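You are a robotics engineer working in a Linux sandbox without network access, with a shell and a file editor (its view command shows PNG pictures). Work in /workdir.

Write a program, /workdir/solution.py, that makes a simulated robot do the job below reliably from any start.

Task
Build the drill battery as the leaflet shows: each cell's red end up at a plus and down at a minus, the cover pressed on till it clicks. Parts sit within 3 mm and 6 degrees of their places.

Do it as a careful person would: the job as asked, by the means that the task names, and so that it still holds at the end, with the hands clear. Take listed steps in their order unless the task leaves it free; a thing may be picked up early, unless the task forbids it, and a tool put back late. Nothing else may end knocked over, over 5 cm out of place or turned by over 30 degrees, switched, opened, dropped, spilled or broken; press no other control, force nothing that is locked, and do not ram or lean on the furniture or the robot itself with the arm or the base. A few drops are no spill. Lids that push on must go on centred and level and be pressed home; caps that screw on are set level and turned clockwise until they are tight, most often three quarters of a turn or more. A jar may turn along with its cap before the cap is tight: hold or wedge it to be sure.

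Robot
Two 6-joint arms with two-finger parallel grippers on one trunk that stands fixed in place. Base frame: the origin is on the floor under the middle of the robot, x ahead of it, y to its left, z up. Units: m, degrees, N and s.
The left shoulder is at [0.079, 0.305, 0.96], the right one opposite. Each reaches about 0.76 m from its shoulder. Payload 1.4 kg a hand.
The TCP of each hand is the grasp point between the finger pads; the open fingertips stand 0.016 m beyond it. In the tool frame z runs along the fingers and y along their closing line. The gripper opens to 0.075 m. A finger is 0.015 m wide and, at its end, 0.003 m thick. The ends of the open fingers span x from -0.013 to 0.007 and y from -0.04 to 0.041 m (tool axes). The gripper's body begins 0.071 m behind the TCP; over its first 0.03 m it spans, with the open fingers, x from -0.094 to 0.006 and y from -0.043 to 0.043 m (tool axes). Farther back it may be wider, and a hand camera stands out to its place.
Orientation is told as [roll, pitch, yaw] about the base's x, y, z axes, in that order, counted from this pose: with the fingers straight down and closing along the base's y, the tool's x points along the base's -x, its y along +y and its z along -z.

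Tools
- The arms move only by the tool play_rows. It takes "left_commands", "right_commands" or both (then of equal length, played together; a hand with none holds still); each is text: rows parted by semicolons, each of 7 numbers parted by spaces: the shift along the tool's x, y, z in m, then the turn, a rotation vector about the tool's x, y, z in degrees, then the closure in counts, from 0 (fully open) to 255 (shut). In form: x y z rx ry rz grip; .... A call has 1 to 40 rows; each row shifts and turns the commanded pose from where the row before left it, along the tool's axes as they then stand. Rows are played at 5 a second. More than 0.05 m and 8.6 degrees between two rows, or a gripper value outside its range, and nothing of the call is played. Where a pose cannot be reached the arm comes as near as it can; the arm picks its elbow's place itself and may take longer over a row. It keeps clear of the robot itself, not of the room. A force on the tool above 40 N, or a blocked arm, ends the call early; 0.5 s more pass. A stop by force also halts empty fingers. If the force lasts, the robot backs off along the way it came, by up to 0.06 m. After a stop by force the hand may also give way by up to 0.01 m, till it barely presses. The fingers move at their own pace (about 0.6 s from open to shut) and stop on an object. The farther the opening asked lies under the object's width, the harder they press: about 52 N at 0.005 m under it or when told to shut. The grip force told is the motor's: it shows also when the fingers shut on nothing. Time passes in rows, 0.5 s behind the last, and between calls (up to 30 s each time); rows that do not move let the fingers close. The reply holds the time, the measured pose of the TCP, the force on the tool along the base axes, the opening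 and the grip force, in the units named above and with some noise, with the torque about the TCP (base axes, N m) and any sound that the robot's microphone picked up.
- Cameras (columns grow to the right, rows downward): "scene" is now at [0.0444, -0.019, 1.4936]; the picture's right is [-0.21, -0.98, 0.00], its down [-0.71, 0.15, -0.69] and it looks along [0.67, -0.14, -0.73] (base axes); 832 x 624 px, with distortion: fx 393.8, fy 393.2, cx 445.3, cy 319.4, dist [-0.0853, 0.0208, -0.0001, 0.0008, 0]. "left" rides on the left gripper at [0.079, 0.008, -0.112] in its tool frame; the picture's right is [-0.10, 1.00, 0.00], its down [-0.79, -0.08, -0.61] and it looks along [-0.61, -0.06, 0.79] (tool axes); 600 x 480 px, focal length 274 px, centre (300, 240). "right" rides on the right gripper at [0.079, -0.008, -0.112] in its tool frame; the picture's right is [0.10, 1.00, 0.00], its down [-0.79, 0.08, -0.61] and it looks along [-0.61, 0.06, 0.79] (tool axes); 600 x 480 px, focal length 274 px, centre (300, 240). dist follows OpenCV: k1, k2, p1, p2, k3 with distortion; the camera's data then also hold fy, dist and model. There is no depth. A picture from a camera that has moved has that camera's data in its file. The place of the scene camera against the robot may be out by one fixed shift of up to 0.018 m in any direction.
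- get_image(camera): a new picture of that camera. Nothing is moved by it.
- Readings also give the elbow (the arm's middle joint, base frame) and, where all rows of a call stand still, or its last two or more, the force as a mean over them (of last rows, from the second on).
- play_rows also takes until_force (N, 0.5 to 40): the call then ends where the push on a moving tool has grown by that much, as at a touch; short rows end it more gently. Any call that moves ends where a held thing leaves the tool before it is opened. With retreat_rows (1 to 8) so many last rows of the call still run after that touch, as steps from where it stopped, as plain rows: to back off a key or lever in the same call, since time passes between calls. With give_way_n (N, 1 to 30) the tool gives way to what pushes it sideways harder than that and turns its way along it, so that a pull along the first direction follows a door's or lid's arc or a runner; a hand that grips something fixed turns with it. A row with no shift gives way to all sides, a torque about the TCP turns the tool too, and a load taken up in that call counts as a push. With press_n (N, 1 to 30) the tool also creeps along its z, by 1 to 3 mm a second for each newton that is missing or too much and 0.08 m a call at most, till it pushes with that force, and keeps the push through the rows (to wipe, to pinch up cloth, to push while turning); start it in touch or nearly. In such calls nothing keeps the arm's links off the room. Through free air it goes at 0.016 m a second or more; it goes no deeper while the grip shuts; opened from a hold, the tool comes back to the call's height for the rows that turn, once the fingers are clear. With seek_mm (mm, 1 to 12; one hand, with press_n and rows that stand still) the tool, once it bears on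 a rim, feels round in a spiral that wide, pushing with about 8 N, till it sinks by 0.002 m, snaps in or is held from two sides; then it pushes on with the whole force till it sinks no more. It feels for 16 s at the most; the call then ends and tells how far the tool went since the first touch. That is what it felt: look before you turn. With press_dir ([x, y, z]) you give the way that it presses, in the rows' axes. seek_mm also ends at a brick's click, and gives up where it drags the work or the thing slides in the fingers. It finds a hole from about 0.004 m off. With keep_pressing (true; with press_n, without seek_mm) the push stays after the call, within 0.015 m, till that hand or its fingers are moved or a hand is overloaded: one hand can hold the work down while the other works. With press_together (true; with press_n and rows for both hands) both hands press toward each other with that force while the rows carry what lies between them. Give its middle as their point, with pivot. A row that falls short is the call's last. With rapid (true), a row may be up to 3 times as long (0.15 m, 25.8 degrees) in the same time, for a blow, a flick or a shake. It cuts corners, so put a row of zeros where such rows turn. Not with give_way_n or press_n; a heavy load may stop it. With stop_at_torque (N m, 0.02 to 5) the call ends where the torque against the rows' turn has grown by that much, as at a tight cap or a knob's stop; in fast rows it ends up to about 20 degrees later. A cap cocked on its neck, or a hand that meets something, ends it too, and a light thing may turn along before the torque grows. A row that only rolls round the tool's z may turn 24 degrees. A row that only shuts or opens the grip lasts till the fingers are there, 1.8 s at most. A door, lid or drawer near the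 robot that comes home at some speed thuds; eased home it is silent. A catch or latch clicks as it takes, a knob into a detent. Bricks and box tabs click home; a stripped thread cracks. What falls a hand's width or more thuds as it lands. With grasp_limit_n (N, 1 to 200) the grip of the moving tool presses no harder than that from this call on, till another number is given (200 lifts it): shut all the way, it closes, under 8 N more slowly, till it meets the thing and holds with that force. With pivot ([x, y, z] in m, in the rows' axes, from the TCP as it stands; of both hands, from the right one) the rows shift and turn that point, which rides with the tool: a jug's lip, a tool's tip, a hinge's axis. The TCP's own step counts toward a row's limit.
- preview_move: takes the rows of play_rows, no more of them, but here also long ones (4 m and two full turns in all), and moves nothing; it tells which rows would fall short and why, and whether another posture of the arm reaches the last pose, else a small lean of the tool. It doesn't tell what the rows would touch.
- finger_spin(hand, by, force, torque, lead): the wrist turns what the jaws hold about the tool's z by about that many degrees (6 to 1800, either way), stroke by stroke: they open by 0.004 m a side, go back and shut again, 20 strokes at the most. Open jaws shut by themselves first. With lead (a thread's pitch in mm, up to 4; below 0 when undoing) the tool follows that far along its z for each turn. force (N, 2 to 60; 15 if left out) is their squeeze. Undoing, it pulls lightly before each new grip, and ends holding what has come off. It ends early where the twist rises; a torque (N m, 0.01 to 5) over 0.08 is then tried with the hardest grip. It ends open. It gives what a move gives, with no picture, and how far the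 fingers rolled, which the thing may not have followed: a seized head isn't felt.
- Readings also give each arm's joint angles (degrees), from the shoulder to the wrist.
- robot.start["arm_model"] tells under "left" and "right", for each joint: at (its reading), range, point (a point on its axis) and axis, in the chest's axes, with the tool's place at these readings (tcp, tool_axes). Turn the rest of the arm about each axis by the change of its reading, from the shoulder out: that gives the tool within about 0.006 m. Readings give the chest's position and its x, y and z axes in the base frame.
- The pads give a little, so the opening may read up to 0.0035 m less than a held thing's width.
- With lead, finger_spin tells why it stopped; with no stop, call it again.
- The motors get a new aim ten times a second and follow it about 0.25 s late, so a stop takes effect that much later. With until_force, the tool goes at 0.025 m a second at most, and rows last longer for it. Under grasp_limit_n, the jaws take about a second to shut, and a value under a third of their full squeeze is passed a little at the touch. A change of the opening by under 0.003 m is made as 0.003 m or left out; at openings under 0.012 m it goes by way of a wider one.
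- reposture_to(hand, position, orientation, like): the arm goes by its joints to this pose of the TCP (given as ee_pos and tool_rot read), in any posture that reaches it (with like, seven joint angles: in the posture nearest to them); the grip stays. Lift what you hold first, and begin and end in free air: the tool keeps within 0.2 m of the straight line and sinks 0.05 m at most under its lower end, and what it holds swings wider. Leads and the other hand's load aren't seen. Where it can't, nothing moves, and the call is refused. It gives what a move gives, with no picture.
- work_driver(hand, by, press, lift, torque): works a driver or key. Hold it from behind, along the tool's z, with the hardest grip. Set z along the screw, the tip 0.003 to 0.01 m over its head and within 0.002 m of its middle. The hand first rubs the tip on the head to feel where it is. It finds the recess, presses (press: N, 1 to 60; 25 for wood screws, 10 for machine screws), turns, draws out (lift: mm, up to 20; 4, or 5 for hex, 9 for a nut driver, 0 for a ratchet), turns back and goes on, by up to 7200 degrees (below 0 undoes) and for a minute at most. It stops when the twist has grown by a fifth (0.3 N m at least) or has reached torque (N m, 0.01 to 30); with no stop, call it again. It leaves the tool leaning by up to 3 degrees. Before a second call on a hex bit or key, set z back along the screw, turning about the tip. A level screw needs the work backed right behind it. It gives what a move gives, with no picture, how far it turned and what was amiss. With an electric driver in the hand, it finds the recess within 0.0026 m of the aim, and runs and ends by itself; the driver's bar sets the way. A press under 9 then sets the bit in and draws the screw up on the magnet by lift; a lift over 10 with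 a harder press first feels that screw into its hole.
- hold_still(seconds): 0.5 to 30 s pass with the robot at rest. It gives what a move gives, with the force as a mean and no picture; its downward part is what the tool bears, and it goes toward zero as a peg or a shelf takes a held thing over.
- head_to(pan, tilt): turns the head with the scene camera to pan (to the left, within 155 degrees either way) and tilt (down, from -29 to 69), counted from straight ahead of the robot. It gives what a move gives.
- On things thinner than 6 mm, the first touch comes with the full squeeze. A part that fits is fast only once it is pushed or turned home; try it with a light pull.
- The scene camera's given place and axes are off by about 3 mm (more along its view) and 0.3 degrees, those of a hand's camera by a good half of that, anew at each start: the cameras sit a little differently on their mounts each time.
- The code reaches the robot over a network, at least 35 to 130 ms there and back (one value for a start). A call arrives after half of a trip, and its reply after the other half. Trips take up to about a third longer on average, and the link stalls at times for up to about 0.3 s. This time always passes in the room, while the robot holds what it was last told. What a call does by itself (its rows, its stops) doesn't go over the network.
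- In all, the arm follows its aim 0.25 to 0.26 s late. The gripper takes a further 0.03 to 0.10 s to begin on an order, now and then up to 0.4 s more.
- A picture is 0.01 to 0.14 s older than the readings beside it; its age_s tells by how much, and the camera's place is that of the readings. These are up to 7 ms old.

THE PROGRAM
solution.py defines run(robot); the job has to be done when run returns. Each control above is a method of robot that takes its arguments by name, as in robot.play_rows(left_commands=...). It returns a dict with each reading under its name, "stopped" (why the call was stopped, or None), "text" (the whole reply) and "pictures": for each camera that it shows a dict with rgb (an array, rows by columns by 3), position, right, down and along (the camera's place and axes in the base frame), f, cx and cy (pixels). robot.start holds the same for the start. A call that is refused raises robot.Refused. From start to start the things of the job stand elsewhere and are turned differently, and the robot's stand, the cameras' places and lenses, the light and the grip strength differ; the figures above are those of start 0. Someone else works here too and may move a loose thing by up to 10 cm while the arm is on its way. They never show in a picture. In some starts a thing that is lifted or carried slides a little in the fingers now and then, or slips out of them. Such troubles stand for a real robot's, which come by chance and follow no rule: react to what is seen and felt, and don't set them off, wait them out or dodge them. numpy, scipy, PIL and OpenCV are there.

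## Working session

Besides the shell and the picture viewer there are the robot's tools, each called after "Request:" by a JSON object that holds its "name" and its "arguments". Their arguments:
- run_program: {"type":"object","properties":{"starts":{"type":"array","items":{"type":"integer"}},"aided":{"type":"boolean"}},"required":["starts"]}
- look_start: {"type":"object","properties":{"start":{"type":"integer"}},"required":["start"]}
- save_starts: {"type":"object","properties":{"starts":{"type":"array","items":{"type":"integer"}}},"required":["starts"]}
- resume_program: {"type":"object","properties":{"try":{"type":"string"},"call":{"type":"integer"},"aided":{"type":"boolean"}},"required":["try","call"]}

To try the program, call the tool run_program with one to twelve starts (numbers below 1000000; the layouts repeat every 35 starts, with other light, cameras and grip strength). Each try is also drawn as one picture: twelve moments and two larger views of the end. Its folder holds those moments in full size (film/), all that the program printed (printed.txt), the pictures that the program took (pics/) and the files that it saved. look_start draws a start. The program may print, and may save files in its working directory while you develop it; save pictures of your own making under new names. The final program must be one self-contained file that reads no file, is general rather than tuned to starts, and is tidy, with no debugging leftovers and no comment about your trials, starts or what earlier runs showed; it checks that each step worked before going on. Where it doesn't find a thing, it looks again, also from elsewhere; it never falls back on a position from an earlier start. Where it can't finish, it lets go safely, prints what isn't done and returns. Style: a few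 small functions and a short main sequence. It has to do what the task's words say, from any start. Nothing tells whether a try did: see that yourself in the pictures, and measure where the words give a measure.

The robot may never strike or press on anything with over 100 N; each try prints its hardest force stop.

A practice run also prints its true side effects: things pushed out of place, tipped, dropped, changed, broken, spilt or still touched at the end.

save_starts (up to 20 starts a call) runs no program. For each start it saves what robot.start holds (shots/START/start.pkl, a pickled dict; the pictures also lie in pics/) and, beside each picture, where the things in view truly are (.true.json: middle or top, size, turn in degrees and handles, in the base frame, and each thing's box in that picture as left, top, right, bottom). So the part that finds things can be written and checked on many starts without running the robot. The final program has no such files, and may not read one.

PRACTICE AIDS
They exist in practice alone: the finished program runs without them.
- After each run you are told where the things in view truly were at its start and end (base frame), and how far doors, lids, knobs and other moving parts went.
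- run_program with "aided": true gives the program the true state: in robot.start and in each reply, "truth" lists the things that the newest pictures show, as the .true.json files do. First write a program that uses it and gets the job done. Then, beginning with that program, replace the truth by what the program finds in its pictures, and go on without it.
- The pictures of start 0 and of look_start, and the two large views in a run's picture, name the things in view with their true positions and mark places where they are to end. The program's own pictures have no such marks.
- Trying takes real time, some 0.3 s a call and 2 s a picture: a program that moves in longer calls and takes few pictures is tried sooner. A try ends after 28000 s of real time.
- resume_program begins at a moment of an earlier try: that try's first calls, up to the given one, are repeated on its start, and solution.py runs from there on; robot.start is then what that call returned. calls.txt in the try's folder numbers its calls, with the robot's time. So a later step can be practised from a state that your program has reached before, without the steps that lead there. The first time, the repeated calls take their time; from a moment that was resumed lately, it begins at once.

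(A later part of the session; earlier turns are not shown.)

Request:
{"name": "run_program", "arguments": {"starts": [245,247,251,253,255,256,257,258,260,261]}}

```text
start 245: the program ran to its end; ended at 603 s after 367 calls; force stops 0; side effects: none; picture: runs/035_start245/film.png
truly, at the start (base frame, m): battery case middle [0.506, -0.1, 0.771], turned 85.0 degrees; battery cell middle [0.534, 0.181, 0.765], turned 86.0 degrees; battery cell middle [0.531, 0.126, 0.765], turned 86.0 degrees; battery cell middle [0.527, 0.071, 0.765], turned 86.0 degrees; battery cell middle [0.53, 0.261, 0.761], turned -23.0 degrees; battery cell middle [0.656, 0.057, 0.761], turned 54.0 degrees; battery cell middle [0.555, -0.353, 0.765], turned 99.0 degrees; battery cell middle [0.614, -0.344, 0.765], turned 99.0 degrees; battery cell middle [0.623, -0.398, 0.765], turned 99.0 degrees; link board middle [0.425, 0.192, 0.765], turned 65.0 degrees; battery cover middle [0.451, -0.348, 0.77], turned 85.0 degrees; small grindstone middle [0.49, 0.625, 0.748], turned -90.0 degrees; hand crank middle [0.59, 0.561, 0.79], turned 90.0 degrees; cell block middle [0.593, -0.403, 0.748], turned -81.0 degrees; cell block middle [0.56, 0.124, 0.748], turned -94.0 degrees; peg block middle [0.59, 0.65, 0.758], turned -90.0 degrees
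truly, at the end (base frame, m): battery case middle [0.505, -0.099, 0.771], turned 85.0 degrees; battery cell middle [0.488, -0.148, 0.768], turned 51.0 degrees; battery cell middle [0.49, -0.124, 0.768], turned -173.0 degrees; battery cell middle [0.492, -0.099, 0.768], turned 160.0 degrees; battery cell middle [0.497, -0.049, 0.768], turned 142.0 degrees; battery cell middle [0.495, -0.074, 0.768], turned 170.0 degrees; link board middle [0.505, -0.099, 0.815], turned 85.0 degrees; battery cover middle [0.505, -0.099, 0.796], turned 85.0 degrees; punch box middle [0.33, -0.69, 0.748], turned -4.0 degrees; small grindstone middle [0.49, 0.625, 0.748], turned -90.0 degrees; brown mailer left inner wall middle [0.348, -0.792, 0.741], turned to -0.0 degrees (shut 90.0, open 0.0); hand crank middle [0.59, 0.561, 0.79], turned 90.0 degrees; brown mailer left wall top middle [0.348, -0.824, 0.741], turned to -0.0 degrees (shut 90.0, open 0.0)
truly, parts that move: brown mailer left inner wall turns from 90 (shut) to 0 (open) degrees: -0 at the start, -0 to -0 on the way, -0 at the end; brown mailer left wall top turns from 90 (shut) to 0 (open) degrees: -0 at the start, -0 to -0 on the way, -0 at the end

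start 247: the program ran to its end; ended at 634 s after 361 calls; force stops 0; side effects: none; picture: runs/035_start247/film.png
truly, at the start (base frame, m): battery case middle [0.536, 0.049, 0.771], turned -137.0 degrees; battery cell middle [0.421, 0.313, 0.761], turned 40.0 degrees; battery cell middle [0.482, 0.23, 0.765], turned 92.0 degrees; battery cell middle [0.484, 0.175, 0.765], turned 92.0 degrees; battery cell middle [0.613, 0.296, 0.761], turned -95.0 degrees; battery cell middle [0.6, 0.206, 0.761], turned 1.0 degrees; battery cell middle [0.475, -0.205, 0.765], turned 90.0 degrees; battery cell middle [0.423, -0.264, 0.761], turned -76.0 degrees; battery cell middle [0.475, -0.315, 0.765], turned 90.0 degrees; battery cell middle [0.535, -0.205, 0.765], turned 90.0 degrees; battery cell middle [0.665, -0.291, 0.761], turned 38.0 degrees; link board middle [0.373, 0.088, 0.765], turned 99.0 degrees; battery cover middle [0.373, -0.137, 0.77], turned 120.0 degrees; punch box middle [0.28, -0.59, 0.748], turned -4.0 degrees; brown mailer left inner wall middle [0.298, -0.692, 0.741], turned to -0.0 degrees (shut 90.0, open 0.0); brown mailer left wall top middle [0.298, -0.724, 0.741], turned to -0.0 degrees (shut 90.0, open 0.0)
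truly, at the end (base frame, m): battery case middle [0.464, -0.041, 0.771], turned 104.0 degrees; battery cell middle [0.446, -0.019, 0.768], turned -38.0 degrees; battery cell middle [0.44, 0.005, 0.768], turned 14.0 degrees; battery cell middle [0.471, -0.013, 0.768], turned 63.0 degrees; battery cell middle [0.464, 0.011, 0.768], turned -153.0 degrees; battery cell middle [0.476, -0.037, 0.768], turned -61.0 degrees; battery cell middle [0.452, -0.044, 0.768], turned 180.0 degrees; battery cell middle [0.458, -0.068, 0.768], turned 17.0 degrees; battery cell middle [0.464, -0.092, 0.768], turned 46.0 degrees; battery cell middle [0.483, -0.062, 0.768], turned 58.0 degrees; battery cell middle [0.489, -0.086, 0.768], turned 66.0 degrees; link board middle [0.465, -0.041, 0.815], turned 104.0 degrees; battery cover middle [0.464, -0.041, 0.796], turned 104.0 degrees; punch box middle [0.28, -0.59, 0.748], turned -4.0 degrees; brown mailer left inner wall middle [0.298, -0.692, 0.741], turned to -0.0 degrees (shut 90.0, open 0.0); brown mailer left wall top middle [0.298, -0.724, 0.741], turned to -0.0 degrees (shut 90.0, open 0.0)
truly, parts that move: brown mailer left inner wall turns from 90 (shut) to 0 (open) degrees: -0 at the start, -0 to -0 on the way, -0 at the end; brown mailer left wall top turns from 90 (shut) to 0 (open) degrees: -0 at the start, -0 to -0 on the way, -0 at the end

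start 251: the program ran to its end; ended at 583 s after 339 calls; force stops 0; side effects: none; picture: runs/035_start251/film.png
truly, at the start (base frame, m): battery case middle [0.404, -0.007, 0.77], turned 71.0 degrees; battery cell middle [0.39, 0.331, 0.761], turned -10.0 degrees; battery cell middle [0.475, 0.23, 0.765], turned 90.0 degrees; battery cell middle [0.475, 0.175, 0.765], turned 90.0 degrees; battery cell middle [0.611, 0.335, 0.761], turned 114.0 degrees; battery cell middle [0.595, 0.138, 0.761], turned -132.0 degrees; battery cell middle [0.53, -0.234, 0.765], turned 79.0 degrees; battery cell middle [0.52, -0.288, 0.765], turned 79.0 degrees; battery cell middle [0.51, -0.342, 0.765], turned 79.0 degrees; battery cell middle [0.589, -0.245, 0.765], turned 79.0 degrees; battery cell middle [0.579, -0.299, 0.765], turned 79.0 degrees; link board middle [0.371, 0.203, 0.765], turned -77.0 degrees; battery cover middle [0.393, -0.243, 0.77], turned -90.0 degrees; punch box middle [0.28, -0.59, 0.748], turned -4.0 degrees; brown mailer left inner wall middle [0.298, -0.692, 0.741], turned to -0.0 degrees (shut 90.0, open 0.0); brown mailer left wall top middle [0.298, -0.724, 0.741], turned to -0.0 degrees (shut 90.0, open 0.0)
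truly, at the end (base frame, m): battery case middle [0.463, -0.015, 0.771], turned -77.0 degrees; battery cell middle [0.463, -0.067, 0.768], turned -164.0 degrees; battery cell middle [0.445, 0.006, 0.768], turned 136.0 degrees; battery cell middle [0.44, 0.03, 0.768], turned 122.0 degrees; battery cell middle [0.457, -0.042, 0.768], turned 140.0 degrees; battery cell middle [0.451, -0.019, 0.768], turned 138.0 degrees; link board middle [0.464, -0.015, 0.815], turned -77.0 degrees; battery cover middle [0.463, -0.015, 0.796], turned -77.0 degrees; punch box middle [0.28, -0.59, 0.748], turned -4.0 degrees; brown mailer left inner wall middle [0.298, -0.692, 0.741], turned to -0.0 degrees (shut 90.0, open 0.0); brown mailer left wall top middle [0.298, -0.724, 0.741], turned to -0.0 degrees (shut 90.0, open 0.0); brown mailer left outer wall middle [0.298, -0.757, 0.741], turned to -0.0 degrees (shut 90.0, open 0.0); brown mailer left front ear middle [0.223, -0.77, 0.741], turned to -0.0 degrees (shut 90.0, open 0.0); brown mailer left back ear middle [0.373, -0.77, 0.741], turned to 0.0 degrees (shut 90.0, open 0.0); small grindstone middle [0.44, 0.725, 0.748], turned -90.0 degrees; hand crank middle [0.54, 0.661, 0.79], turned 90.0 degrees
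truly, parts that move: brown mailer left inner wall turns from 90 (shut) to 0 (open) degrees: -0 at the start, -0 to -0 on the way, -0 at the end; brown mailer left wall top turns from 90 (shut) to 0 (open) degrees: -0 at the start, -0 to -0 on the way, -0 at the end; brown mailer left front ear turns from 90 (shut) to 0 (open) degrees: -0 at the start, -0 to -0 on the way, -0 at the end; brown mailer left outer wall turns from 90 (shut) to 0 (open) degrees: -0 at the start, -0 to -0 on the way, -0 at the end; brown mailer left back ear turns from 90 (shut) to 0 (open) degrees: 0 at the start, 0 to 0 on the way, 0 at the end

start 253: the program ran to its end; ended at 603 s after 351 calls; force stops 0; side effects: none; picture: runs/035_start253/film.png
truly, at the start (base frame, m): battery case middle [0.447, -0.089, 0.771], turned -128.0 degrees; battery cell middle [0.35, 0.235, 0.761], turned -70.0 degrees; battery cell middle [0.475, 0.13, 0.765], turned 90.0 degrees; battery cell middle [0.475, 0.075, 0.765], turned 90.0 degrees; battery cell middle [0.615, 0.192, 0.761], turned -98.0 degrees; battery cell middle [0.588, 0.132, 0.761], turned -177.0 degrees; battery cell middle [0.454, -0.296, 0.765], turned 89.0 degrees; battery cell middle [0.453, -0.351, 0.765], turned 89.0 degrees; battery cell middle [0.452, -0.406, 0.765], turned 89.0 degrees; battery cell middle [0.514, -0.297, 0.765], turned 89.0 degrees; battery cell middle [0.603, -0.345, 0.761], turned -71.0 degrees; link board middle [0.365, 0.084, 0.765], turned -81.0 degrees; battery cover middle [0.373, -0.357, 0.77], turned -93.0 degrees; cell block middle [0.483, -0.351, 0.748], turned -91.0 degrees; hand crank middle [0.54, 0.561, 0.79], turned 90.0 degrees; small grindstone middle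 [0.44, 0.625, 0.748], turned -90.0 degrees
truly, at the end (base frame, m): battery case middle [0.462, -0.056, 0.771], turned -74.0 degrees; battery cell middle [0.466, -0.029, 0.768], turned -130.0 degrees; battery cell middle [0.46, -0.005, 0.768], turned 57.0 degrees; battery cell middle [0.474, -0.053, 0.768], turned 60.0 degrees; battery cell middle [0.464, -0.108, 0.768], turned -111.0 degrees; battery cell middle [0.45, -0.06, 0.768], turned 171.0 degrees; battery cell middle [0.488, -0.101, 0.768], turned -178.0 degrees; battery cell middle [0.481, -0.077, 0.768], turned 49.0 degrees; battery cell middle [0.443, -0.036, 0.768], turned 164.0 degrees; battery cell middle [0.457, -0.084, 0.768], turned 152.0 degrees; battery cell middle [0.436, -0.012, 0.768], turned -23.0 degrees; link board middle [0.462, -0.057, 0.815], turned -74.0 degrees; battery cover middle [0.462, -0.056, 0.796], turned -73.0 degrees; punch box middle [0.28, -0.69, 0.748], turned -4.0 degrees; small grindstone middle [0.44, 0.625, 0.748], turned -90.0 degrees; cell block middle [0.483, -0.351, 0.748], turned -91.0 degrees

start 255: the program ran to its end; ended at 647 s after 361 calls; force stops 0; side effects: none; picture: runs/035_start255/film.png
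truly, at the start (base frame, m): battery case middle [0.492, 0.082, 0.771], turned 6.0 degrees; battery cell middle [0.438, 0.347, 0.761], turned 163.0 degrees; battery cell middle [0.511, 0.322, 0.765], turned 91.0 degrees; battery cell middle [0.512, 0.267, 0.765], turned 91.0 degrees; battery cell middle [0.635, 0.434, 0.761], turned 1.0 degrees; battery cell middle [0.654, 0.305, 0.761], turned 24.0 degrees; battery cell middle [0.518, -0.15, 0.765], turned 93.0 degrees; battery cell middle [0.485, -0.221, 0.761], turned -119.0 degrees; battery cell middle [0.524, -0.26, 0.765], turned 93.0 degrees; battery cell middle [0.578, -0.147, 0.765], turned 93.0 degrees; battery cell middle [0.648, -0.202, 0.761], turned 88.0 degrees; link board middle [0.421, 0.223, 0.765], turned -86.0 degrees; battery cover middle [0.412, -0.081, 0.77], turned -97.0 degrees; punch box middle [0.33, -0.49, 0.748], turned -4.0 degrees; brown mailer left inner wall middle [0.348, -0.592, 0.741], turned to -0.0 degrees (shut 90.0, open 0.0); brown mailer left wall top middle [0.348, -0.624, 0.741], turned to -0.0 degrees (shut 90.0, open 0.0)
truly, at the end (base frame, m): battery case middle [0.518, 0.086, 0.771], turned -90.0 degrees; link board middle [0.518, 0.086, 0.815], turned -90.0 degrees; battery cover middle [0.518, 0.086, 0.796], turned -91.0 degrees; punch box middle [0.33, -0.49, 0.748], turned -4.0 degrees; brown mailer left inner wall middle [0.348, -0.592, 0.741], turned to -0.0 degrees (shut 90.0, open 0.0); brown mailer left wall top middle [0.348, -0.624, 0.741], turned to -0.0 degrees (shut 90.0, open 0.0); brown mailer left front ear middle [0.273, -0.669, 0.741], turned to -0.0 degrees (shut 90.0, open 0.0); brown mailer left outer wall middle [0.348, -0.657, 0.741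], turned to -0.0 degrees (shut 90.0, open 0.0); brown mailer left back ear middle [0.424, -0.669, 0.741], turned to 0.0 degrees (shut 90.0, open 0.0); brown mailer front wall middle [0.272, -0.765, 0.741], turned to 0.0 degrees (shut 90.0, open 0.0); brown mailer middle [0.348, -0.765, 0.741], turned -90.0 degrees; brown mailer left lid wing middle [0.5, -0.677, 0.741], turned to 0.0 degrees (shut 90.0, open 0.0); cell block middle [0.54, 0.323, 0.748], turned -89.0 degrees; brown mailer back wall middle [0.425, -0.765, 0.741], turned to -0.0 degrees (shut 90.0, open 0.0)
truly, parts that move: brown mailer left inner wall turns from 90 (shut) to 0 (open) degrees: -0 at the start, -0 to -0 on the way, -0 at the end; brown mailer left wall top turns from 90 (shut) to 0 (open) degrees: -0 at the start, -0 to -0 on the way, -0 at the end; brown mailer left front ear turns from 90 (shut) to 0 (open) degrees: -0 at the start, -0 to -0 on the way, -0 at the end; brown mailer left outer wall turns from 90 (shut) to 0 (open) degrees: -0 at the start, -0 to -0 on the way, -0 at the end; brown mailer left back ear turns from 90 (shut) to 0 (open) degrees: 0 at the start, 0 to 0 on the way, 0 at the end; brown mailer front wall turns from 90 (shut) to 0 (open) degrees: 0 at the start, 0 to 0 on the way, 0 at the end; brown mailer left lid wing turns from 90 (shut) to 0 (open) degrees: 0 at the start, 0 to 0 on the way, 0 at the end; brown mailer back wall turns from 90 (shut) to 0 (open) degrees: -0 at the start, -0 to -0 on the way, -0 at the end

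start 256: the program ran to its end; ended at 632 s after 384 calls; force stops 0; side effects: none; picture: runs/035_start256/film.png
truly, at the start (base frame, m): battery case middle [0.573, -0.105, 0.771], turned -177.0 degrees; battery cell middle [0.592, 0.346, 0.761], turned -119.0 degrees; battery cell middle [0.514, 0.225, 0.765], turned 88.0 degrees; battery cell middle [0.513, 0.171, 0.765], turned 88.0 degrees; battery cell middle [0.576, 0.278, 0.765], turned 88.0 degrees; battery cell middle [0.652, 0.175, 0.761], turned 76.0 degrees; battery cell middle [0.529, -0.247, 0.765], turned 77.0 degrees; battery cell middle [0.516, -0.3, 0.765], turned 77.0 degrees; battery cell middle [0.587, -0.26, 0.765], turned 77.0 degrees; battery cell middle [0.696, -0.29, 0.761], turned -51.0 degrees; link board middle [0.427, 0.22, 0.765], turned -95.0 degrees; battery cover middle [0.406, -0.147, 0.77], turned 99.0 degrees; cell block middle [0.546, -0.307, 0.748], turned -103.0 degrees; cell block middle [0.544, 0.225, 0.748], turned -92.0 degrees; punch box middle [0.33, -0.59, 0.748], turned -4.0 degrees; small grindstone middle [0.49, 0.725, 0.748], turned -90.0 degrees
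truly, at the end (base frame, m): battery case middle [0.513, -0.041, 0.771], turned 104.0 degrees; battery cell middle [0.525, -0.038, 0.768], turned -148.0 degrees; battery cell middle [0.489, 0.004, 0.768], turned 31.0 degrees; battery cell middle [0.519, -0.014, 0.768], turned 84.0 degrees; battery cell middle [0.494, -0.02, 0.768], turned 17.0 degrees; battery cell middle [0.512, 0.011, 0.768], turned 63.0 degrees; battery cell middle [0.501, -0.044, 0.768], turned 170.0 degrees; battery cell middle [0.507, -0.069, 0.768], turned 170.0 degrees; battery cell middle [0.513, -0.093, 0.768], turned 68.0 degrees; battery cell middle [0.531, -0.062, 0.768], turned 139.0 degrees; battery cell middle [0.537, -0.086, 0.768], turned -7.0 degrees; link board middle [0.512, -0.041, 0.815], turned 104.0 degrees; battery cover middle [0.513, -0.041, 0.796], turned 104.0 degrees; punch box middle [0.33, -0.59, 0.748], turned -4.0 degrees; brown mailer left inner wall middle [0.348, -0.692, 0.741], turned to -0.0 degrees (shut 90.0, open 0.0); brown mailer left wall top middle [0.348, -0.724, 0.741], turned to -0.0 degrees (shut 90.0, open 0.0)
truly, parts that move: brown mailer left inner wall turns from 90 (shut) to 0 (open) degrees: -0 at the start, -0 to -0 on the way, -0 at the end; brown mailer left wall top turns from 90 (shut) to 0 (open) degrees: -0 at the start, -0 to -0 on the way, -0 at the end; brown mailer left outer wall turns from 90 (shut) to 0 (open) degrees: -0 at the start, -0 to -0 on the way, -0 at the end; brown mailer left front ear turns from 90 (shut) to 0 (open) degrees: -0 at the start, -0 to -0 on the way, -0 at the end; brown mailer left back ear turns from 90 (shut) to 0 (open) degrees: 0 at the start, 0 to 0 on the way, 0 at the end

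start 257: the program ran to its end; ended at 634 s after 364 calls; force stops 0; side effects: none; picture: runs/035_start257/film.png
truly, at the start (base frame, m): battery case middle [0.446, -0.071, 0.771], turned -13.0 degrees; battery cell middle [0.44, 0.308, 0.761], turned -37.0 degrees; battery cell middle [0.467, 0.173, 0.765], turned 94.0 degrees; battery cell middle [0.471, 0.118, 0.765], turned 94.0 degrees; battery cell middle [0.371, 0.309, 0.761], turned 40.0 degrees; battery cell middle [0.639, 0.181, 0.761], turned -122.0 degrees; battery cell middle [0.465, -0.303, 0.765], turned 89.0 degrees; battery cell middle [0.464, -0.358, 0.765], turned 89.0 degrees; battery cell middle [0.463, -0.413, 0.765], turned 89.0 degrees; battery cell middle [0.525, -0.305, 0.765], turned 89.0 degrees; battery cell middle [0.511, -0.242, 0.761], turned -16.0 degrees; link board middle [0.381, 0.157, 0.765], turned -78.0 degrees; battery cover middle [0.355, -0.233, 0.77], turned 90.0 degrees; cell block middle [0.494, -0.359, 0.748], turned -91.0 degrees; cell block middle [0.497, 0.175, 0.748], turned -86.0 degrees; small grindstone middle [0.44, 0.675, 0.748], turned -90.0 degrees
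truly, at the end (base frame, m): battery case middle [0.465, -0.067, 0.771], turned 90.0 degrees; battery cell middle [0.478, -0.091, 0.768], turned 63.0 degrees; battery cell middle [0.477, -0.041, 0.768], turned 75.0 degrees; battery cell middle [0.477, -0.067, 0.768], turned -5.0 degrees; battery cell middle [0.477, -0.017, 0.768], turned -166.0 degrees; battery cell middle [0.453, -0.117, 0.768], turned -147.0 degrees; battery cell middle [0.453, -0.092, 0.768], turned -165.0 degrees; battery cell middle [0.453, -0.067, 0.768], turned -162.0 degrees; battery cell middle [0.452, -0.017, 0.768], turned 165.0 degrees; battery cell middle [0.452, -0.042, 0.768], turned 79.0 degrees; link board middle [0.465, -0.067, 0.815], turned 90.0 degrees; battery cover middle [0.465, -0.067, 0.796], turned 90.0 degrees; punch box middle [0.28, -0.64, 0.748], turned -4.0 degrees; brown mailer left inner wall middle [0.298, -0.742, 0.741], turned to -0.0 degrees (shut 90.0, open 0.0); small grindstone middle [0.44, 0.675, 0.748], turned -90.0 degrees; brown mailer left wall top middle [0.298, -0.774, 0.741], turned to -0.0 degrees (shut 90.0, open 0.0)
truly, parts that move: brown mailer left inner wall turns from 90 (shut) to 0 (open) degrees: -0 at the start, -0 to -0 on the way, -0 at the end; brown mailer left wall top turns from 90 (shut) to 0 (open) degrees: -0 at the start, -0 to -0 on the way, -0 at the end

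start 258: the program ran to its end; ended at 626 s after 369 calls; force stops 0; side effects: none; picture: runs/035_start258/film.png
truly, at the start (base frame, m): battery case middle [0.538, 0.068, 0.771], turned -112.0 degrees; battery cell middle [0.369, 0.441, 0.761], turned 94.0 degrees; battery cell middle [0.475, 0.33, 0.765], turned 90.0 degrees; battery cell middle [0.609, 0.363, 0.761], turned -44.0 degrees; battery cell middle [0.535, 0.33, 0.765], turned 90.0 degrees; battery cell middle [0.458, -0.106, 0.765], turned 89.0 degrees; battery cell middle [0.457, -0.161, 0.765], turned 89.0 degrees; battery cell middle [0.455, -0.216, 0.765], turned 89.0 degrees; battery cell middle [0.518, -0.108, 0.765], turned 89.0 degrees; battery cell middle [0.578, -0.091, 0.761], turned -138.0 degrees; link board middle [0.382, 0.185, 0.765], turned 69.0 degrees; battery cover middle [0.361, -0.067, 0.77], turned 76.0 degrees; punch box middle [0.28, -0.49, 0.748], turned -4.0 degrees; brown mailer left inner wall middle [0.298, -0.592, 0.741], turned to -0.0 degrees (shut 90.0, open 0.0); brown mailer left wall top middle [0.298, -0.624, 0.741], turned to -0.0 degrees (shut 90.0, open 0.0); brown mailer left outer wall middle [0.298, -0.657, 0.741], turned to -0.0 degrees (shut 90.0, open 0.0)
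truly, at the end (base frame, m): battery case middle [0.464, 0.085, 0.771], turned 105.0 degrees; link board middle [0.464, 0.084, 0.815], turned 105.0 degrees; battery cover middle [0.464, 0.085, 0.796], turned 105.0 degrees; punch box middle [0.28, -0.49, 0.748], turned -4.0 degrees; brown mailer left inner wall middle [0.298, -0.592, 0.741], turned to -0.0 degrees (shut 90.0, open 0.0); brown mailer left wall top middle [0.298, -0.624, 0.741], turned to -0.0 degrees (shut 90.0, open 0.0); brown mailer left front ear middle [0.223, -0.669, 0.741], turned to -0.0 degrees (shut 90.0, open 0.0); brown mailer left outer wall middle [0.298, -0.657, 0.741], turned to -0.0 degrees (shut 90.0, open 0.0); brown mailer left back ear middle [0.374, -0.669, 0.741], turned to 0.0 degrees (shut 90.0, open 0.0); brown mailer front wall middle [0.222, -0.765, 0.741], turned to 0.0 degrees (shut 90.0, open 0.0); brown mailer middle [0.298, -0.765, 0.741], turned -90.0 degrees; brown mailer left lid wing middle [0.45, -0.677, 0.741], turned to 0.0 degrees (shut 90.0, open 0.0); cell block middle [0.504, 0.33, 0.748], turned -90.0 degrees; brown mailer back wall middle [0.375, -0.765, 0.741], turned to -0.0 degrees (shut 90.0, open 0.0); brown mailer lid middle [0.451, -0.765, 0.741], turned to -0.0 degrees (shut 90.0, open 0.0)
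truly, parts that move: brown mailer left inner wall turns from 90 (shut) to 0 (open) degrees: -0 at the start, -0 to -0 on the way, -0 at the end; brown mailer left wall top turns from 90 (shut) to 0 (open) degrees: -0 at the start, -0 to -0 on the way, -0 at the end; brown mailer left outer wall turns from 90 (shut) to 0 (open) degrees: -0 at the start, -0 to -0 on the way, -0 at the end; brown mailer left front ear turns from 90 (shut) to 0 (open) degrees: -0 at the start, -0 to -0 on the way, -0 at the end; brown mailer left back ear turns from 90 (shut) to 0 (open) degrees: 0 at the start, 0 to 0 on the way, 0 at the end; brown mailer front wall turns from 90 (shut) to 0 (open) degrees: 0 at the start, 0 to 0 on the way, 0 at the end; brown mailer left lid wing turns from 90 (shut) to 0 (open) degrees: 0 at the start, 0 to 0 on the way, 0 at the end; brown mailer back wall turns from 90 (shut) to 0 (open) degrees: -0 at the start, -0 to -0 on the way, -0 at the end

start 260: the program ran to its end; ended at 1386 s after 526 calls; force stops 0; side effects: none; picture: runs/035_start260/film.png
truly, at the start (base frame, m): battery case middle [0.409, 0.051, 0.771], turned 124.0 degrees; battery cell middle [0.274, 0.321, 0.761], turned 57.0 degrees; battery cell middle [0.375, 0.23, 0.765], turned 90.0 degrees; battery cell middle [0.375, 0.175, 0.765], turned 90.0 degrees; battery cell middle [0.327, 0.344, 0.761], turned -27.0 degrees; battery cell middle [0.539, 0.307, 0.761], turned -80.0 degrees; battery cell middle [0.383, -0.191, 0.765], turned 92.0 degrees; battery cell middle [0.385, -0.246, 0.765], turned 92.0 degrees; battery cell middle [0.386, -0.301, 0.765], turned 92.0 degrees; battery cell middle [0.443, -0.189, 0.765], turned 92.0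 degrees; battery cell middle [0.533, -0.273, 0.761], turned -155.0 degrees; link board middle [0.254, 0.098, 0.765], turned -86.0 degrees; battery cover middle [0.287, -0.139, 0.77], turned -78.0 degrees; cell block middle [0.405, 0.23, 0.748], turned -90.0 degrees; cell block middle [0.415, -0.245, 0.748], turned -88.0 degrees; leaflet middle [0.621, 0.016, 0.873], turned -86.0 degrees
truly, at the end (base frame, m): battery case middle [0.409, 0.051, 0.771], turned 124.0 degrees; link board middle [0.409, 0.052, 0.815], turned 124.0 degrees; battery cover middle [0.409, 0.051, 0.796], turned 124.0 degrees; punch box middle [0.18, -0.59, 0.748], turned -4.0 degrees; brown mailer left inner wall middle [0.198, -0.692, 0.741], turned to -0.0 degrees (shut 90.0, open 0.0); brown mailer left wall top middle [0.198, -0.724, 0.741], turned to -0.0 degrees (shut 90.0, open 0.0); hand crank middle [0.44, 0.661, 0.79], turned 90.0 degrees; brown mailer left outer wall middle [0.198, -0.757, 0.741], turned to -0.0 degrees (shut 90.0, open 0.0); brown mailer left back ear middle [0.274, -0.769, 0.741], turned to 0.0 degrees (shut 90.0, open 0.0); brown mailer left front ear middle [0.123, -0.769, 0.741], turned to -0.0 degrees (shut 90.0, open 0.0); cell block middle [0.405, 0.23, 0.748], turned -90.0 degrees; brown mailer left lid wing middle [0.35, -0.777, 0.741], turned to 0.0 degrees (shut 90.0, open 0.0); cell block middle [0.415, -0.245, 0.748], turned -88.0 degrees; peg block middle [0.44, 0.75, 0.758], turned -90.0 degrees
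truly, parts that move: brown mailer left inner wall turns from 90 (shut) to 0 (open) degrees: -0 at the start, -0 to -0 on the way, -0 at the end; brown mailer left wall top turns from 90 (shut) to 0 (open) degrees: -0 at the start, -0 to -0 on the way, -0 at the end; brown mailer left outer wall turns from 90 (shut) to 0 (open) degrees: -0 at the start, -0 to -0 on the way, -0 at the end; brown mailer left back ear turns from 90 (shut) to 0 (open) degrees: 0 at the start, 0 to 0 on the way, 0 at the end; brown mailer left front ear turns from 90 (shut) to 0 (open) degrees: -0 at the start, -0 to -0 on the way, -0 at the end; brown mailer left lid wing turns from 90 (shut) to 0 (open) degrees: 0 at the start, 0 to 0 on the way, 0 at the end

start 261: the program ran to its end; ended at 638 s after 372 calls; force stops 0; side effects: none; picture: runs/035_start261/film.png
truly, at the start (base frame, m): battery case middle [0.517, 0.071, 0.771], turned 102.0 degrees; battery cell middle [0.397, 0.4, 0.761], turned -100.0 degrees; battery cell middle [0.464, 0.279, 0.765], turned 89.0 degrees; battery cell middle [0.463, 0.224, 0.765], turned 89.0 degrees; battery cell middle [0.666, 0.314, 0.761], turned 58.0 degrees; battery cell middle [0.593, 0.219, 0.761], turned -155.0 degrees; battery cell middle [0.469, -0.161, 0.765], turned 105.0 degrees; battery cell middle [0.483, -0.214, 0.765], turned 105.0 degrees; battery cell middle [0.498, -0.267, 0.765], turned 105.0 degrees; battery cell middle [0.527, -0.145, 0.765], turned 105.0 degrees; battery cell middle [0.62, -0.259, 0.761], turned -102.0 degrees; link board middle [0.365, 0.152, 0.765], turned -74.0 degrees; battery cover middle [0.384, -0.178, 0.77], turned -84.0 degrees; cell block middle [0.512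, -0.206, 0.748], turned -75.0 degrees; cell block middle [0.494, 0.278, 0.748], turned -91.0 degrees; hand crank middle [0.54, 0.711, 0.79], turned 90.0 degrees
truly, at the end (base frame, m): battery case middle [0.489, -0.026, 0.771], turned -29.0 degrees; battery cell middle [0.474, -0.003, 0.768], turned -147.0 degrees; battery cell middle [0.452, 0.01, 0.768], turned 97.0 degrees; battery cell middle [0.495, -0.015, 0.768], turned 72.0 degrees; battery cell middle [0.527, -0.061, 0.768], turned -19.0 degrees; battery cell middle [0.518, -0.027, 0.768], turned -172.0 degrees; battery cell middle [0.539, -0.04, 0.768], turned 106.0 degrees; battery cell middle [0.439, -0.012, 0.768], turned -180.0 degrees; battery cell middle [0.461, -0.025, 0.768], turned -147.0 degrees; battery cell middle [0.505, -0.049, 0.768], turned 91.0 degrees; battery cell middle [0.484, -0.037, 0.768], turned -92.0 degrees; link board middle [0.489, -0.026, 0.815], turned -29.0 degrees; battery cover middle [0.489, -0.026, 0.796], turned -30.0 degrees; punch box middle [0.28, -0.54, 0.748], turned -4.0 degrees; brown mailer left inner wall middle [0.298, -0.642, 0.741], turned to -0.0 degrees (shut 90.0, open 0.0); brown mailer left wall top middle [0.298, -0.674, 0.741], turned to -0.0 degrees (shut 90.0, open 0.0)
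truly, parts that move: brown mailer left inner wall turns from 90 (shut) to 0 (open) degrees: -0 at the start, -0 to -0 on the way, -0 at the end; brown mailer left wall top turns from 90 (shut) to 0 (open) degrees: -0 at the start, -0 to -0 on the way, -0 at the end; brown mailer left front ear turns from 90 (shut) to 0 (open) degrees: -0 at the start, -0 to -0 on the way, -0 at the end; brown mailer left back ear turns from 90 (shut) to 0 (open) degrees: 0 at the start, 0 to 0 on the way, 0 at the end; brown mailer left lid wing turns from 90 (shut) to 0 (open) degrees: 0 at the start, 0 to 0 on the way, 0 at the end
```

```bash
cd /workdir && md5sum solution.py old/v27/solution_final.py && ls -d runs/035* && for d in runs/035*; do echo "$d: printed=$(wc -c < $d/printed.txt) calls=$(wc -l < $d/calls.txt) head_to=$(grep -c head_to $d/calls.txt)"; done; cat t77.py; echo ------; cat t76.py; echo -----; cat t78.py; echo ----; cat t79.py
```

```text
25750c0302d0abf79ba1d4de4f4f03f6  solution.py
25750c0302d0abf79ba1d4de4f4f03f6  old/v27/solution_final.py
runs/035_start245
runs/035_start247
runs/035_start251
runs/035_start253
runs/035_start255
runs/035_start256
runs/035_start257
runs/035_start258
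runs/035_start260
runs/035_start261
runs/035_start245: printed=0 calls=367 head_to=4
runs/035_start247: printed=0 calls=361 head_to=4
runs/035_start251: printed=0 calls=339 head_to=3
runs/035_start253: printed=0 calls=351 head_to=3
runs/035_start255: printed=0 calls=361 head_to=3
runs/035_start256: printed=0 calls=384 head_to=3
runs/035_start257: printed=0 calls=364 head_to=3
runs/035_start258: printed=0 calls=369 head_to=4
runs/035_start260: printed=0 calls=526 head_to=14
runs/035_start261: printed=0 calls=372 head_to=3
import sys,cv2,numpy as np,glob
ims=[]
for d in sys.argv[1:]:
    fs=[f for f in sorted(glob.glob(d+'/pics/*.png')) if 'scene' not in f][-30:]
    pick=None
    for f in fs:
        im=cv2.imread(f).astype(float)[::-1,::-1]+8;b,g,r=np.moveaxis(im,2,0)
        o=((r>1.35*g)&(g>1.3*b)&(r>2.1*b))[240:390,200:450].sum();gm=((g>1.4*r)&(g>1.2*b))[330:,150:480].sum()
        if o>3500 and gm>1500: pick=f;break
    im=cv2.imread(pick or fs[0]);im=(255*(im/255)**0.65).astype(np.uint8)[::-1,::-1][240:,130:510].copy()
    cv2.putText(im,d.split('start')[1]+' '+str(pick).split('/')[-1],(5,18),0,0.6,(0,255,255),2);ims.append(im)
while len(ims)%4:ims.append(ims[0]*0)
cv2.imwrite('v/a.png',np.vstack([np.hstack(ims[i:i+4]) for i in range(0,len(ims),4)]))
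------
import sys,cv2,numpy as np,glob
ims=[];ends=[]
for d in sys.argv[1:]:
    fs=[f for f in sorted(glob.glob(d+'/pics/*.png')) if 'scene' not in f]
    sc=[]
    for f in fs[-45:]:
        im=cv2.imread(f).astype(float)[::-1,::-1][240:,120:480]+8;b,g,r=np.moveaxis(im,2,0)
        m=np.uint8((r>1.7*g)&(r>1.7*b)&(g<1.35*b)&(r>60));gm=((g>1.4*r)&(g>1.2*b)).sum()
        n,_,st,_=cv2.connectedComponentsWithStats(m)
        sc.append(((st[1:,4]>230).sum(),gm))
    sc=np.array(sc);ok=np.flatnonzero((sc[:,0]>=min(5,sc[:,0].max()))&(sc[:,1]>2000))
    k=ok[0] if len(ok) else 0
    # take the last of the first run of such pictures
    run=[i for i in ok if i-k<14];f=fs[-45:][run[-1]] if run else fs[-1]
    for out,ff in ((ims,f),(ends,fs[-1])):
        im=cv2.imread(ff);im=(255*(im/255)**0.65).astype(np.uint8)[::-1,::-1][180:,110:510].copy()
        cv2.putText(im,d.split('start')[1]+' '+ff.split('/')[-1],(5,18),0,0.6,(0,255,255),2);out.append(im)
for o,n in ((ims,'a'),(ends,'b')):
    while len(o)%4:o.append(o[0]*0)
    cv2.imwrite('v/%s.png'%n,np.vstack([np.hstack(o[i:i+4]) for i in range(0,len(o),4)]))
-----
import sys,cv2,numpy as np,glob,os
ev=[(230,226),(230,258),(230,317),(231,261),(232,260),(237,437),(31,121),(31,144),(31,328),(32,387),(33,316),(34,16),(34,342)]
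ims=[]
def g(f): return (255*(cv2.imread(f)/255)**0.65).astype(np.uint8)
for s,n in ev:
    fs=sorted(glob.glob('runs/034_start%d/pics/*.png'%s));k=[i for i,f in enumerate(fs) if os.path.basename(f).startswith('%03d_'%n)][0]
    a=cv2.resize(g(fs[k-1])[::-1,::-1][170:,100:510],(310,234));b=g(fs[k]);b=cv2.resize(b[170:400,215:675],(468,234))
    im=np.hstack([a,b]);cv2.putText(im,'%d %s'%(s,os.path.basename(fs[k-1])),(5,18),0,0.6,(0,255,255),2);ims.append(im)
fs=[f for f in sorted(glob.glob('runs/034_start30/pics/*.png')) if 350<int(os.path.basename(f)[:3])<385]
print([os.path.basename(f) for f in fs])
im=np.hstack([cv2.resize(g(f)[::-1,::-1][230:,110:526],(389,234)) for f in fs[2:4]]);cv2.putText(im,'30',(5,18),0,0.6,(0,255,255),2);ims.append(im)
cv2.imwrite('v/a.png',np.vstack([np.hstack(ims[i:i+2]) for i in range(0,len(ims),2)]))
----
import cv2,numpy as np,glob,os
ev=[(230,317),(31,328),(232,260),(33,316)]
rows=[]
def g(f): return (255*(cv2.imread(f)/255)**0.65).astype(np.uint8)
for s,n in ev:
    fs=sorted(glob.glob('runs/034_start%d/pics/*.png'%s));k=[i for i,f in enumerate(fs) if os.path.basename(f).startswith('%03d_'%n)][0]
    r=[]
    for f in fs[k-2:k+3]:
        im=g(f);im=im[170:500,260:640] if 'scene' in f else im[::-1,::-1][150:,110:490]
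        im=cv2.resize(im,(300,260));cv2.putText(im,'%d %s'%(s,os.path.basename(f)),(5,18),0,0.6,(0,255,255),2);r.append(im)
    rows.append(np.hstack(r))
cv2.imwrite('v/a.png',np.vstack(rows))
```

```bash
cd /workdir && python t76.py runs/035* && python t77.py runs/035* && for d in runs/035*; do echo "== $d"; grep -n head_to $d/calls.txt | cut -c1-110; done
```

```text
== runs/035_start245
3:3 9.0 s head_to
17:17 48.7 s head_to
78:78 151.8 s head_to
91:91 185.0 s head_to
== runs/035_start247
3:3 7.1 s head_to
17:17 51.2 s head_to
37:37 101.5 s head_to
230:230 410.0 s head_to
== runs/035_start251
3:3 6.8 s head_to
17:17 50.0 s head_to
35:35 102.0 s head_to
== runs/035_start253
3:3 8.1 s head_to
17:17 50.3 s head_to
37:37 95.2 s head_to
== runs/035_start255
3:3 7.7 s head_to
17:17 49.7 s head_to
36:36 95.8 s head_to
== runs/035_start256
3:3 9.1 s head_to
17:17 50.7 s head_to
36:36 96.0 s head_to
== runs/035_start257
3:3 8.9 s head_to
17:17 52.2 s head_to
35:35 100.2 s head_to
== runs/035_start258
3:3 10.3 s head_to
17:17 54.0 s head_to
36:36 102.2 s head_to
73:73 161.6 s head_to
== runs/035_start260
3:3 13.4 s head_to
17:17 61.4 s head_to
102:102 206.5 s head_to
144:144 290.2 s head_to
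301:301 600.7 s head_to
330:330 701.6 s head_to
344:344 767.5 s head_to
357:357 829.7 s head_to
371:371 885.0 s head_to
385:385 948.4 s head_to
398:398 1010.3 s head_to
406:406 1051.8 s head_to
419:419 1112.3 s head_to
433:433 1167.3 s head_to
== runs/035_start261
3:3 10.1 s head_to
17:17 55.7 s head_to
36:36 109.1 s head_to
```

View /workdir/v/a.png

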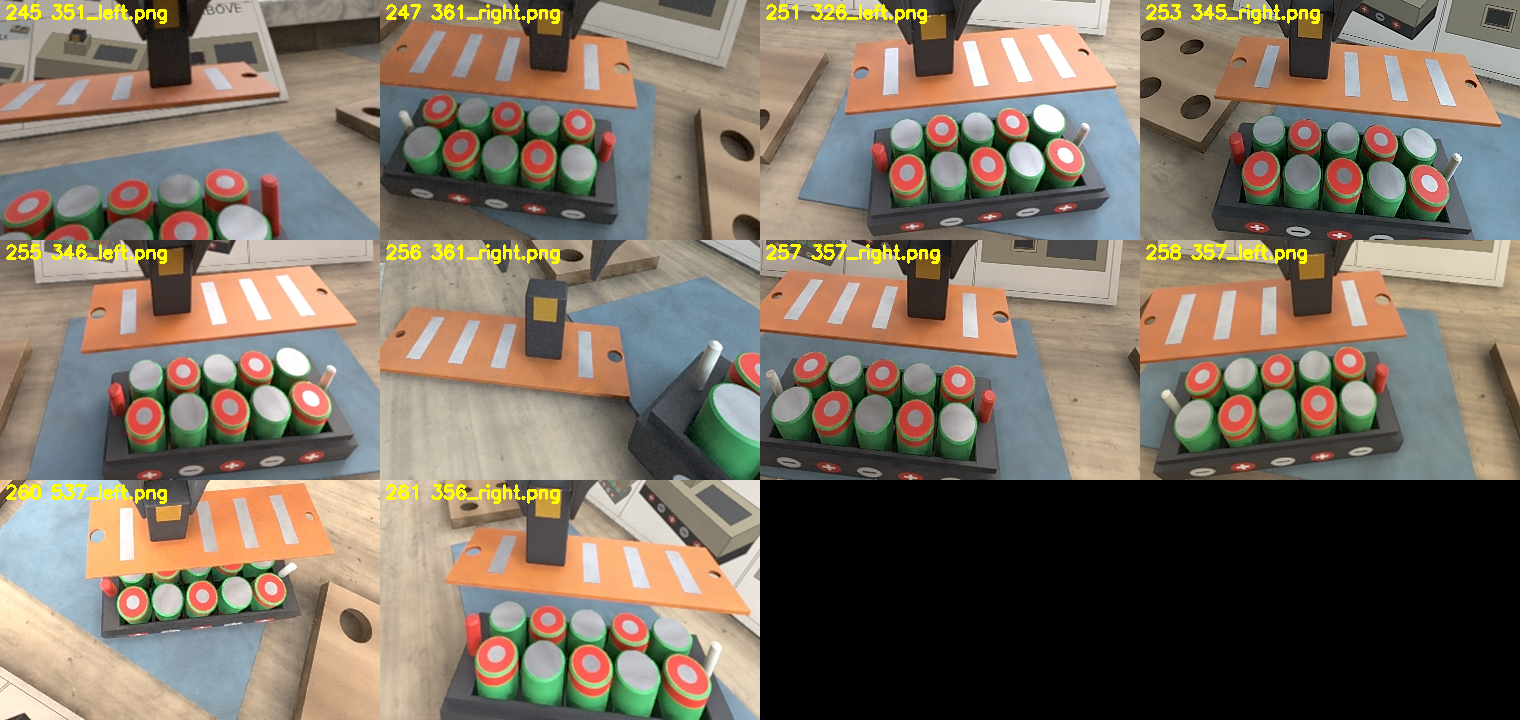

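View /workdir/v/b.png

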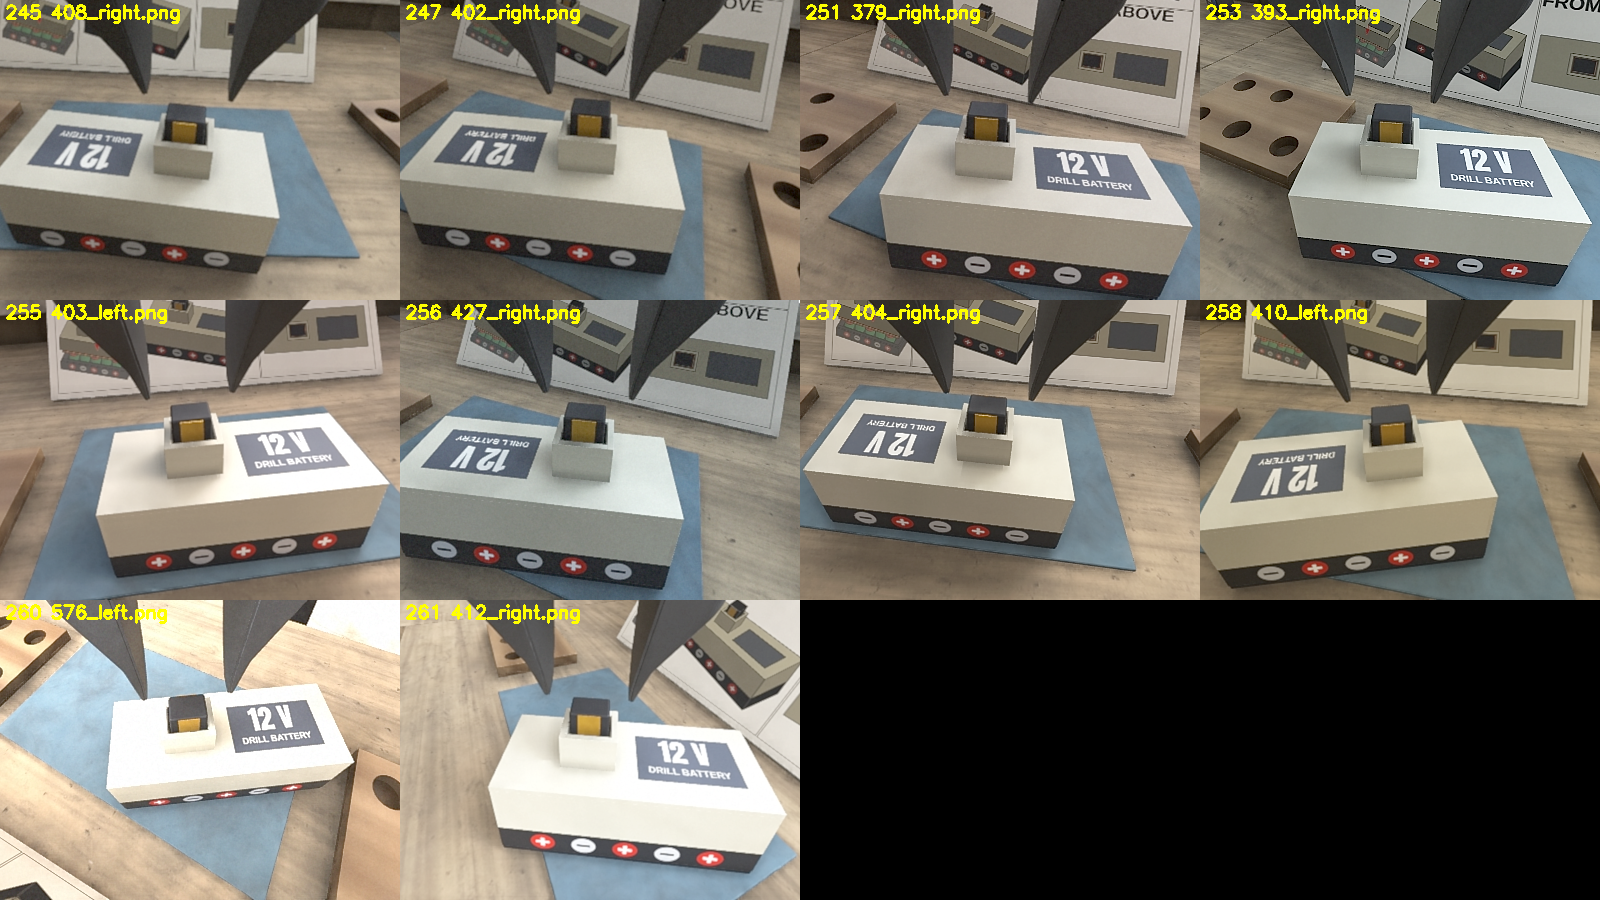

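```bash
cd /workdir && ls runs/035_start260 runs/035_start260/film; ls runs/ | tail -15; sed -n 1,40p runs/035_start260/calls.txt | cut -c1-160; ls runs/035_start260/pics/*scene.png; wc -l parts/*.py
```

```text
runs/035_start260:
calls.txt
film
film.png
pics
printed.txt
solution.py

runs/035_start260/film:
00_0s.png
01_60s.png
02_117s.png
03_192s.png
04_290s.png
05_444s.png
06_601s.png
07_768s.png
08_885s.png
09_1010s.png
10_1167s.png
11_1386s.png
034_start30
034_start31
034_start32
034_start33
034_start34
035_start245
035_start247
035_start251
035_start253
035_start255
035_start256
035_start257
035_start258
035_start260
035_start261
1 6.2 s play_rows
2 12.2 s play_rows
3 13.4 s head_to
4 13.5 s get_image
5 22.3 s reposture_to
6 29.1 s play_rows
7 29.2 s get_image
8 32.6 s play_rows
9 32.7 s get_image
10 40.2 s play_rows
11 41.0 s reposture_to
12 47.4 s play_rows
13 47.6 s get_image
14 51.8 s play_rows
15 51.9 s get_image
16 60.1 s play_rows
17 61.4 s head_to
18 61.5 s get_image
19 81.4 s reposture_to
20 86.4 s play_rows
21 86.5 s get_image
22 88.1 s play_rows
23 88.2 s get_image
24 90.0 s play_rows
25 91.1 s play_rows
26 93.0 s play_rows
27 93.1 s get_image
28 98.2 s play_rows
29 98.3 s get_image
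30 100.8 s play_rows
31 100.9 s get_image
32 103.0 s play_rows
33 103.0 s get_image
34 105.2 s play_rows
35 106.7 s play_rows
36 106.8 s get_image
37 108.8 s play_rows
38 109.8 s play_rows
39 110.8 s play_rows
40 110.9 s get_image
runs/035_start260/pics/000_scene.png
runs/035_start260/pics/006_scene.png
runs/035_start260/pics/025_scene.png
runs/035_start260/pics/126_scene.png
runs/035_start260/pics/173_scene.png
runs/035_start260/pics/343_scene.png
runs/035_start260/pics/374_scene.png
runs/035_start260/pics/389_scene.png
runs/035_start260/pics/403_scene.png
runs/035_start260/pics/418_scene.png
runs/035_start260/pics/433_scene.png
runs/035_start260/pics/447_scene.png
runs/035_start260/pics/455_scene.png
runs/035_start260/pics/469_scene.png
runs/035_start260/pics/483_scene.png
  117 parts/a_geometry.py
  128 parts/b_shapes.py
  208 parts/c_vision.py
  185 parts/d_arm.py
  178 parts/e_survey.py
  161 parts/f_plan.py
  522 parts/g_job.py
   41 parts/z_debug.py
 1540 total
```

```bash
cd /workdir && cat > t80.py <<'E'
import sys,cv2,numpy as np,glob,os
d=sys.argv[1]
ims=[]
for f in sorted(glob.glob(d+'/pics/*scene.png')):
    im=cv2.imread(f)[150:480,180:720].copy();im=cv2.resize(im,(450,275))
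    cv2.putText(im,os.path.basename(f),(5,18),0,0.6,(0,0,255),2);ims.append(im)
while len(ims)%4:ims.append(ims[0]*0)
cv2.imwrite('v/a.png',np.vstack([np.hstack(ims[i:i+4]) for i in range(0,len(ims),4)]))
E
python t80.py runs/035_start260
```

```text
(no output)
```

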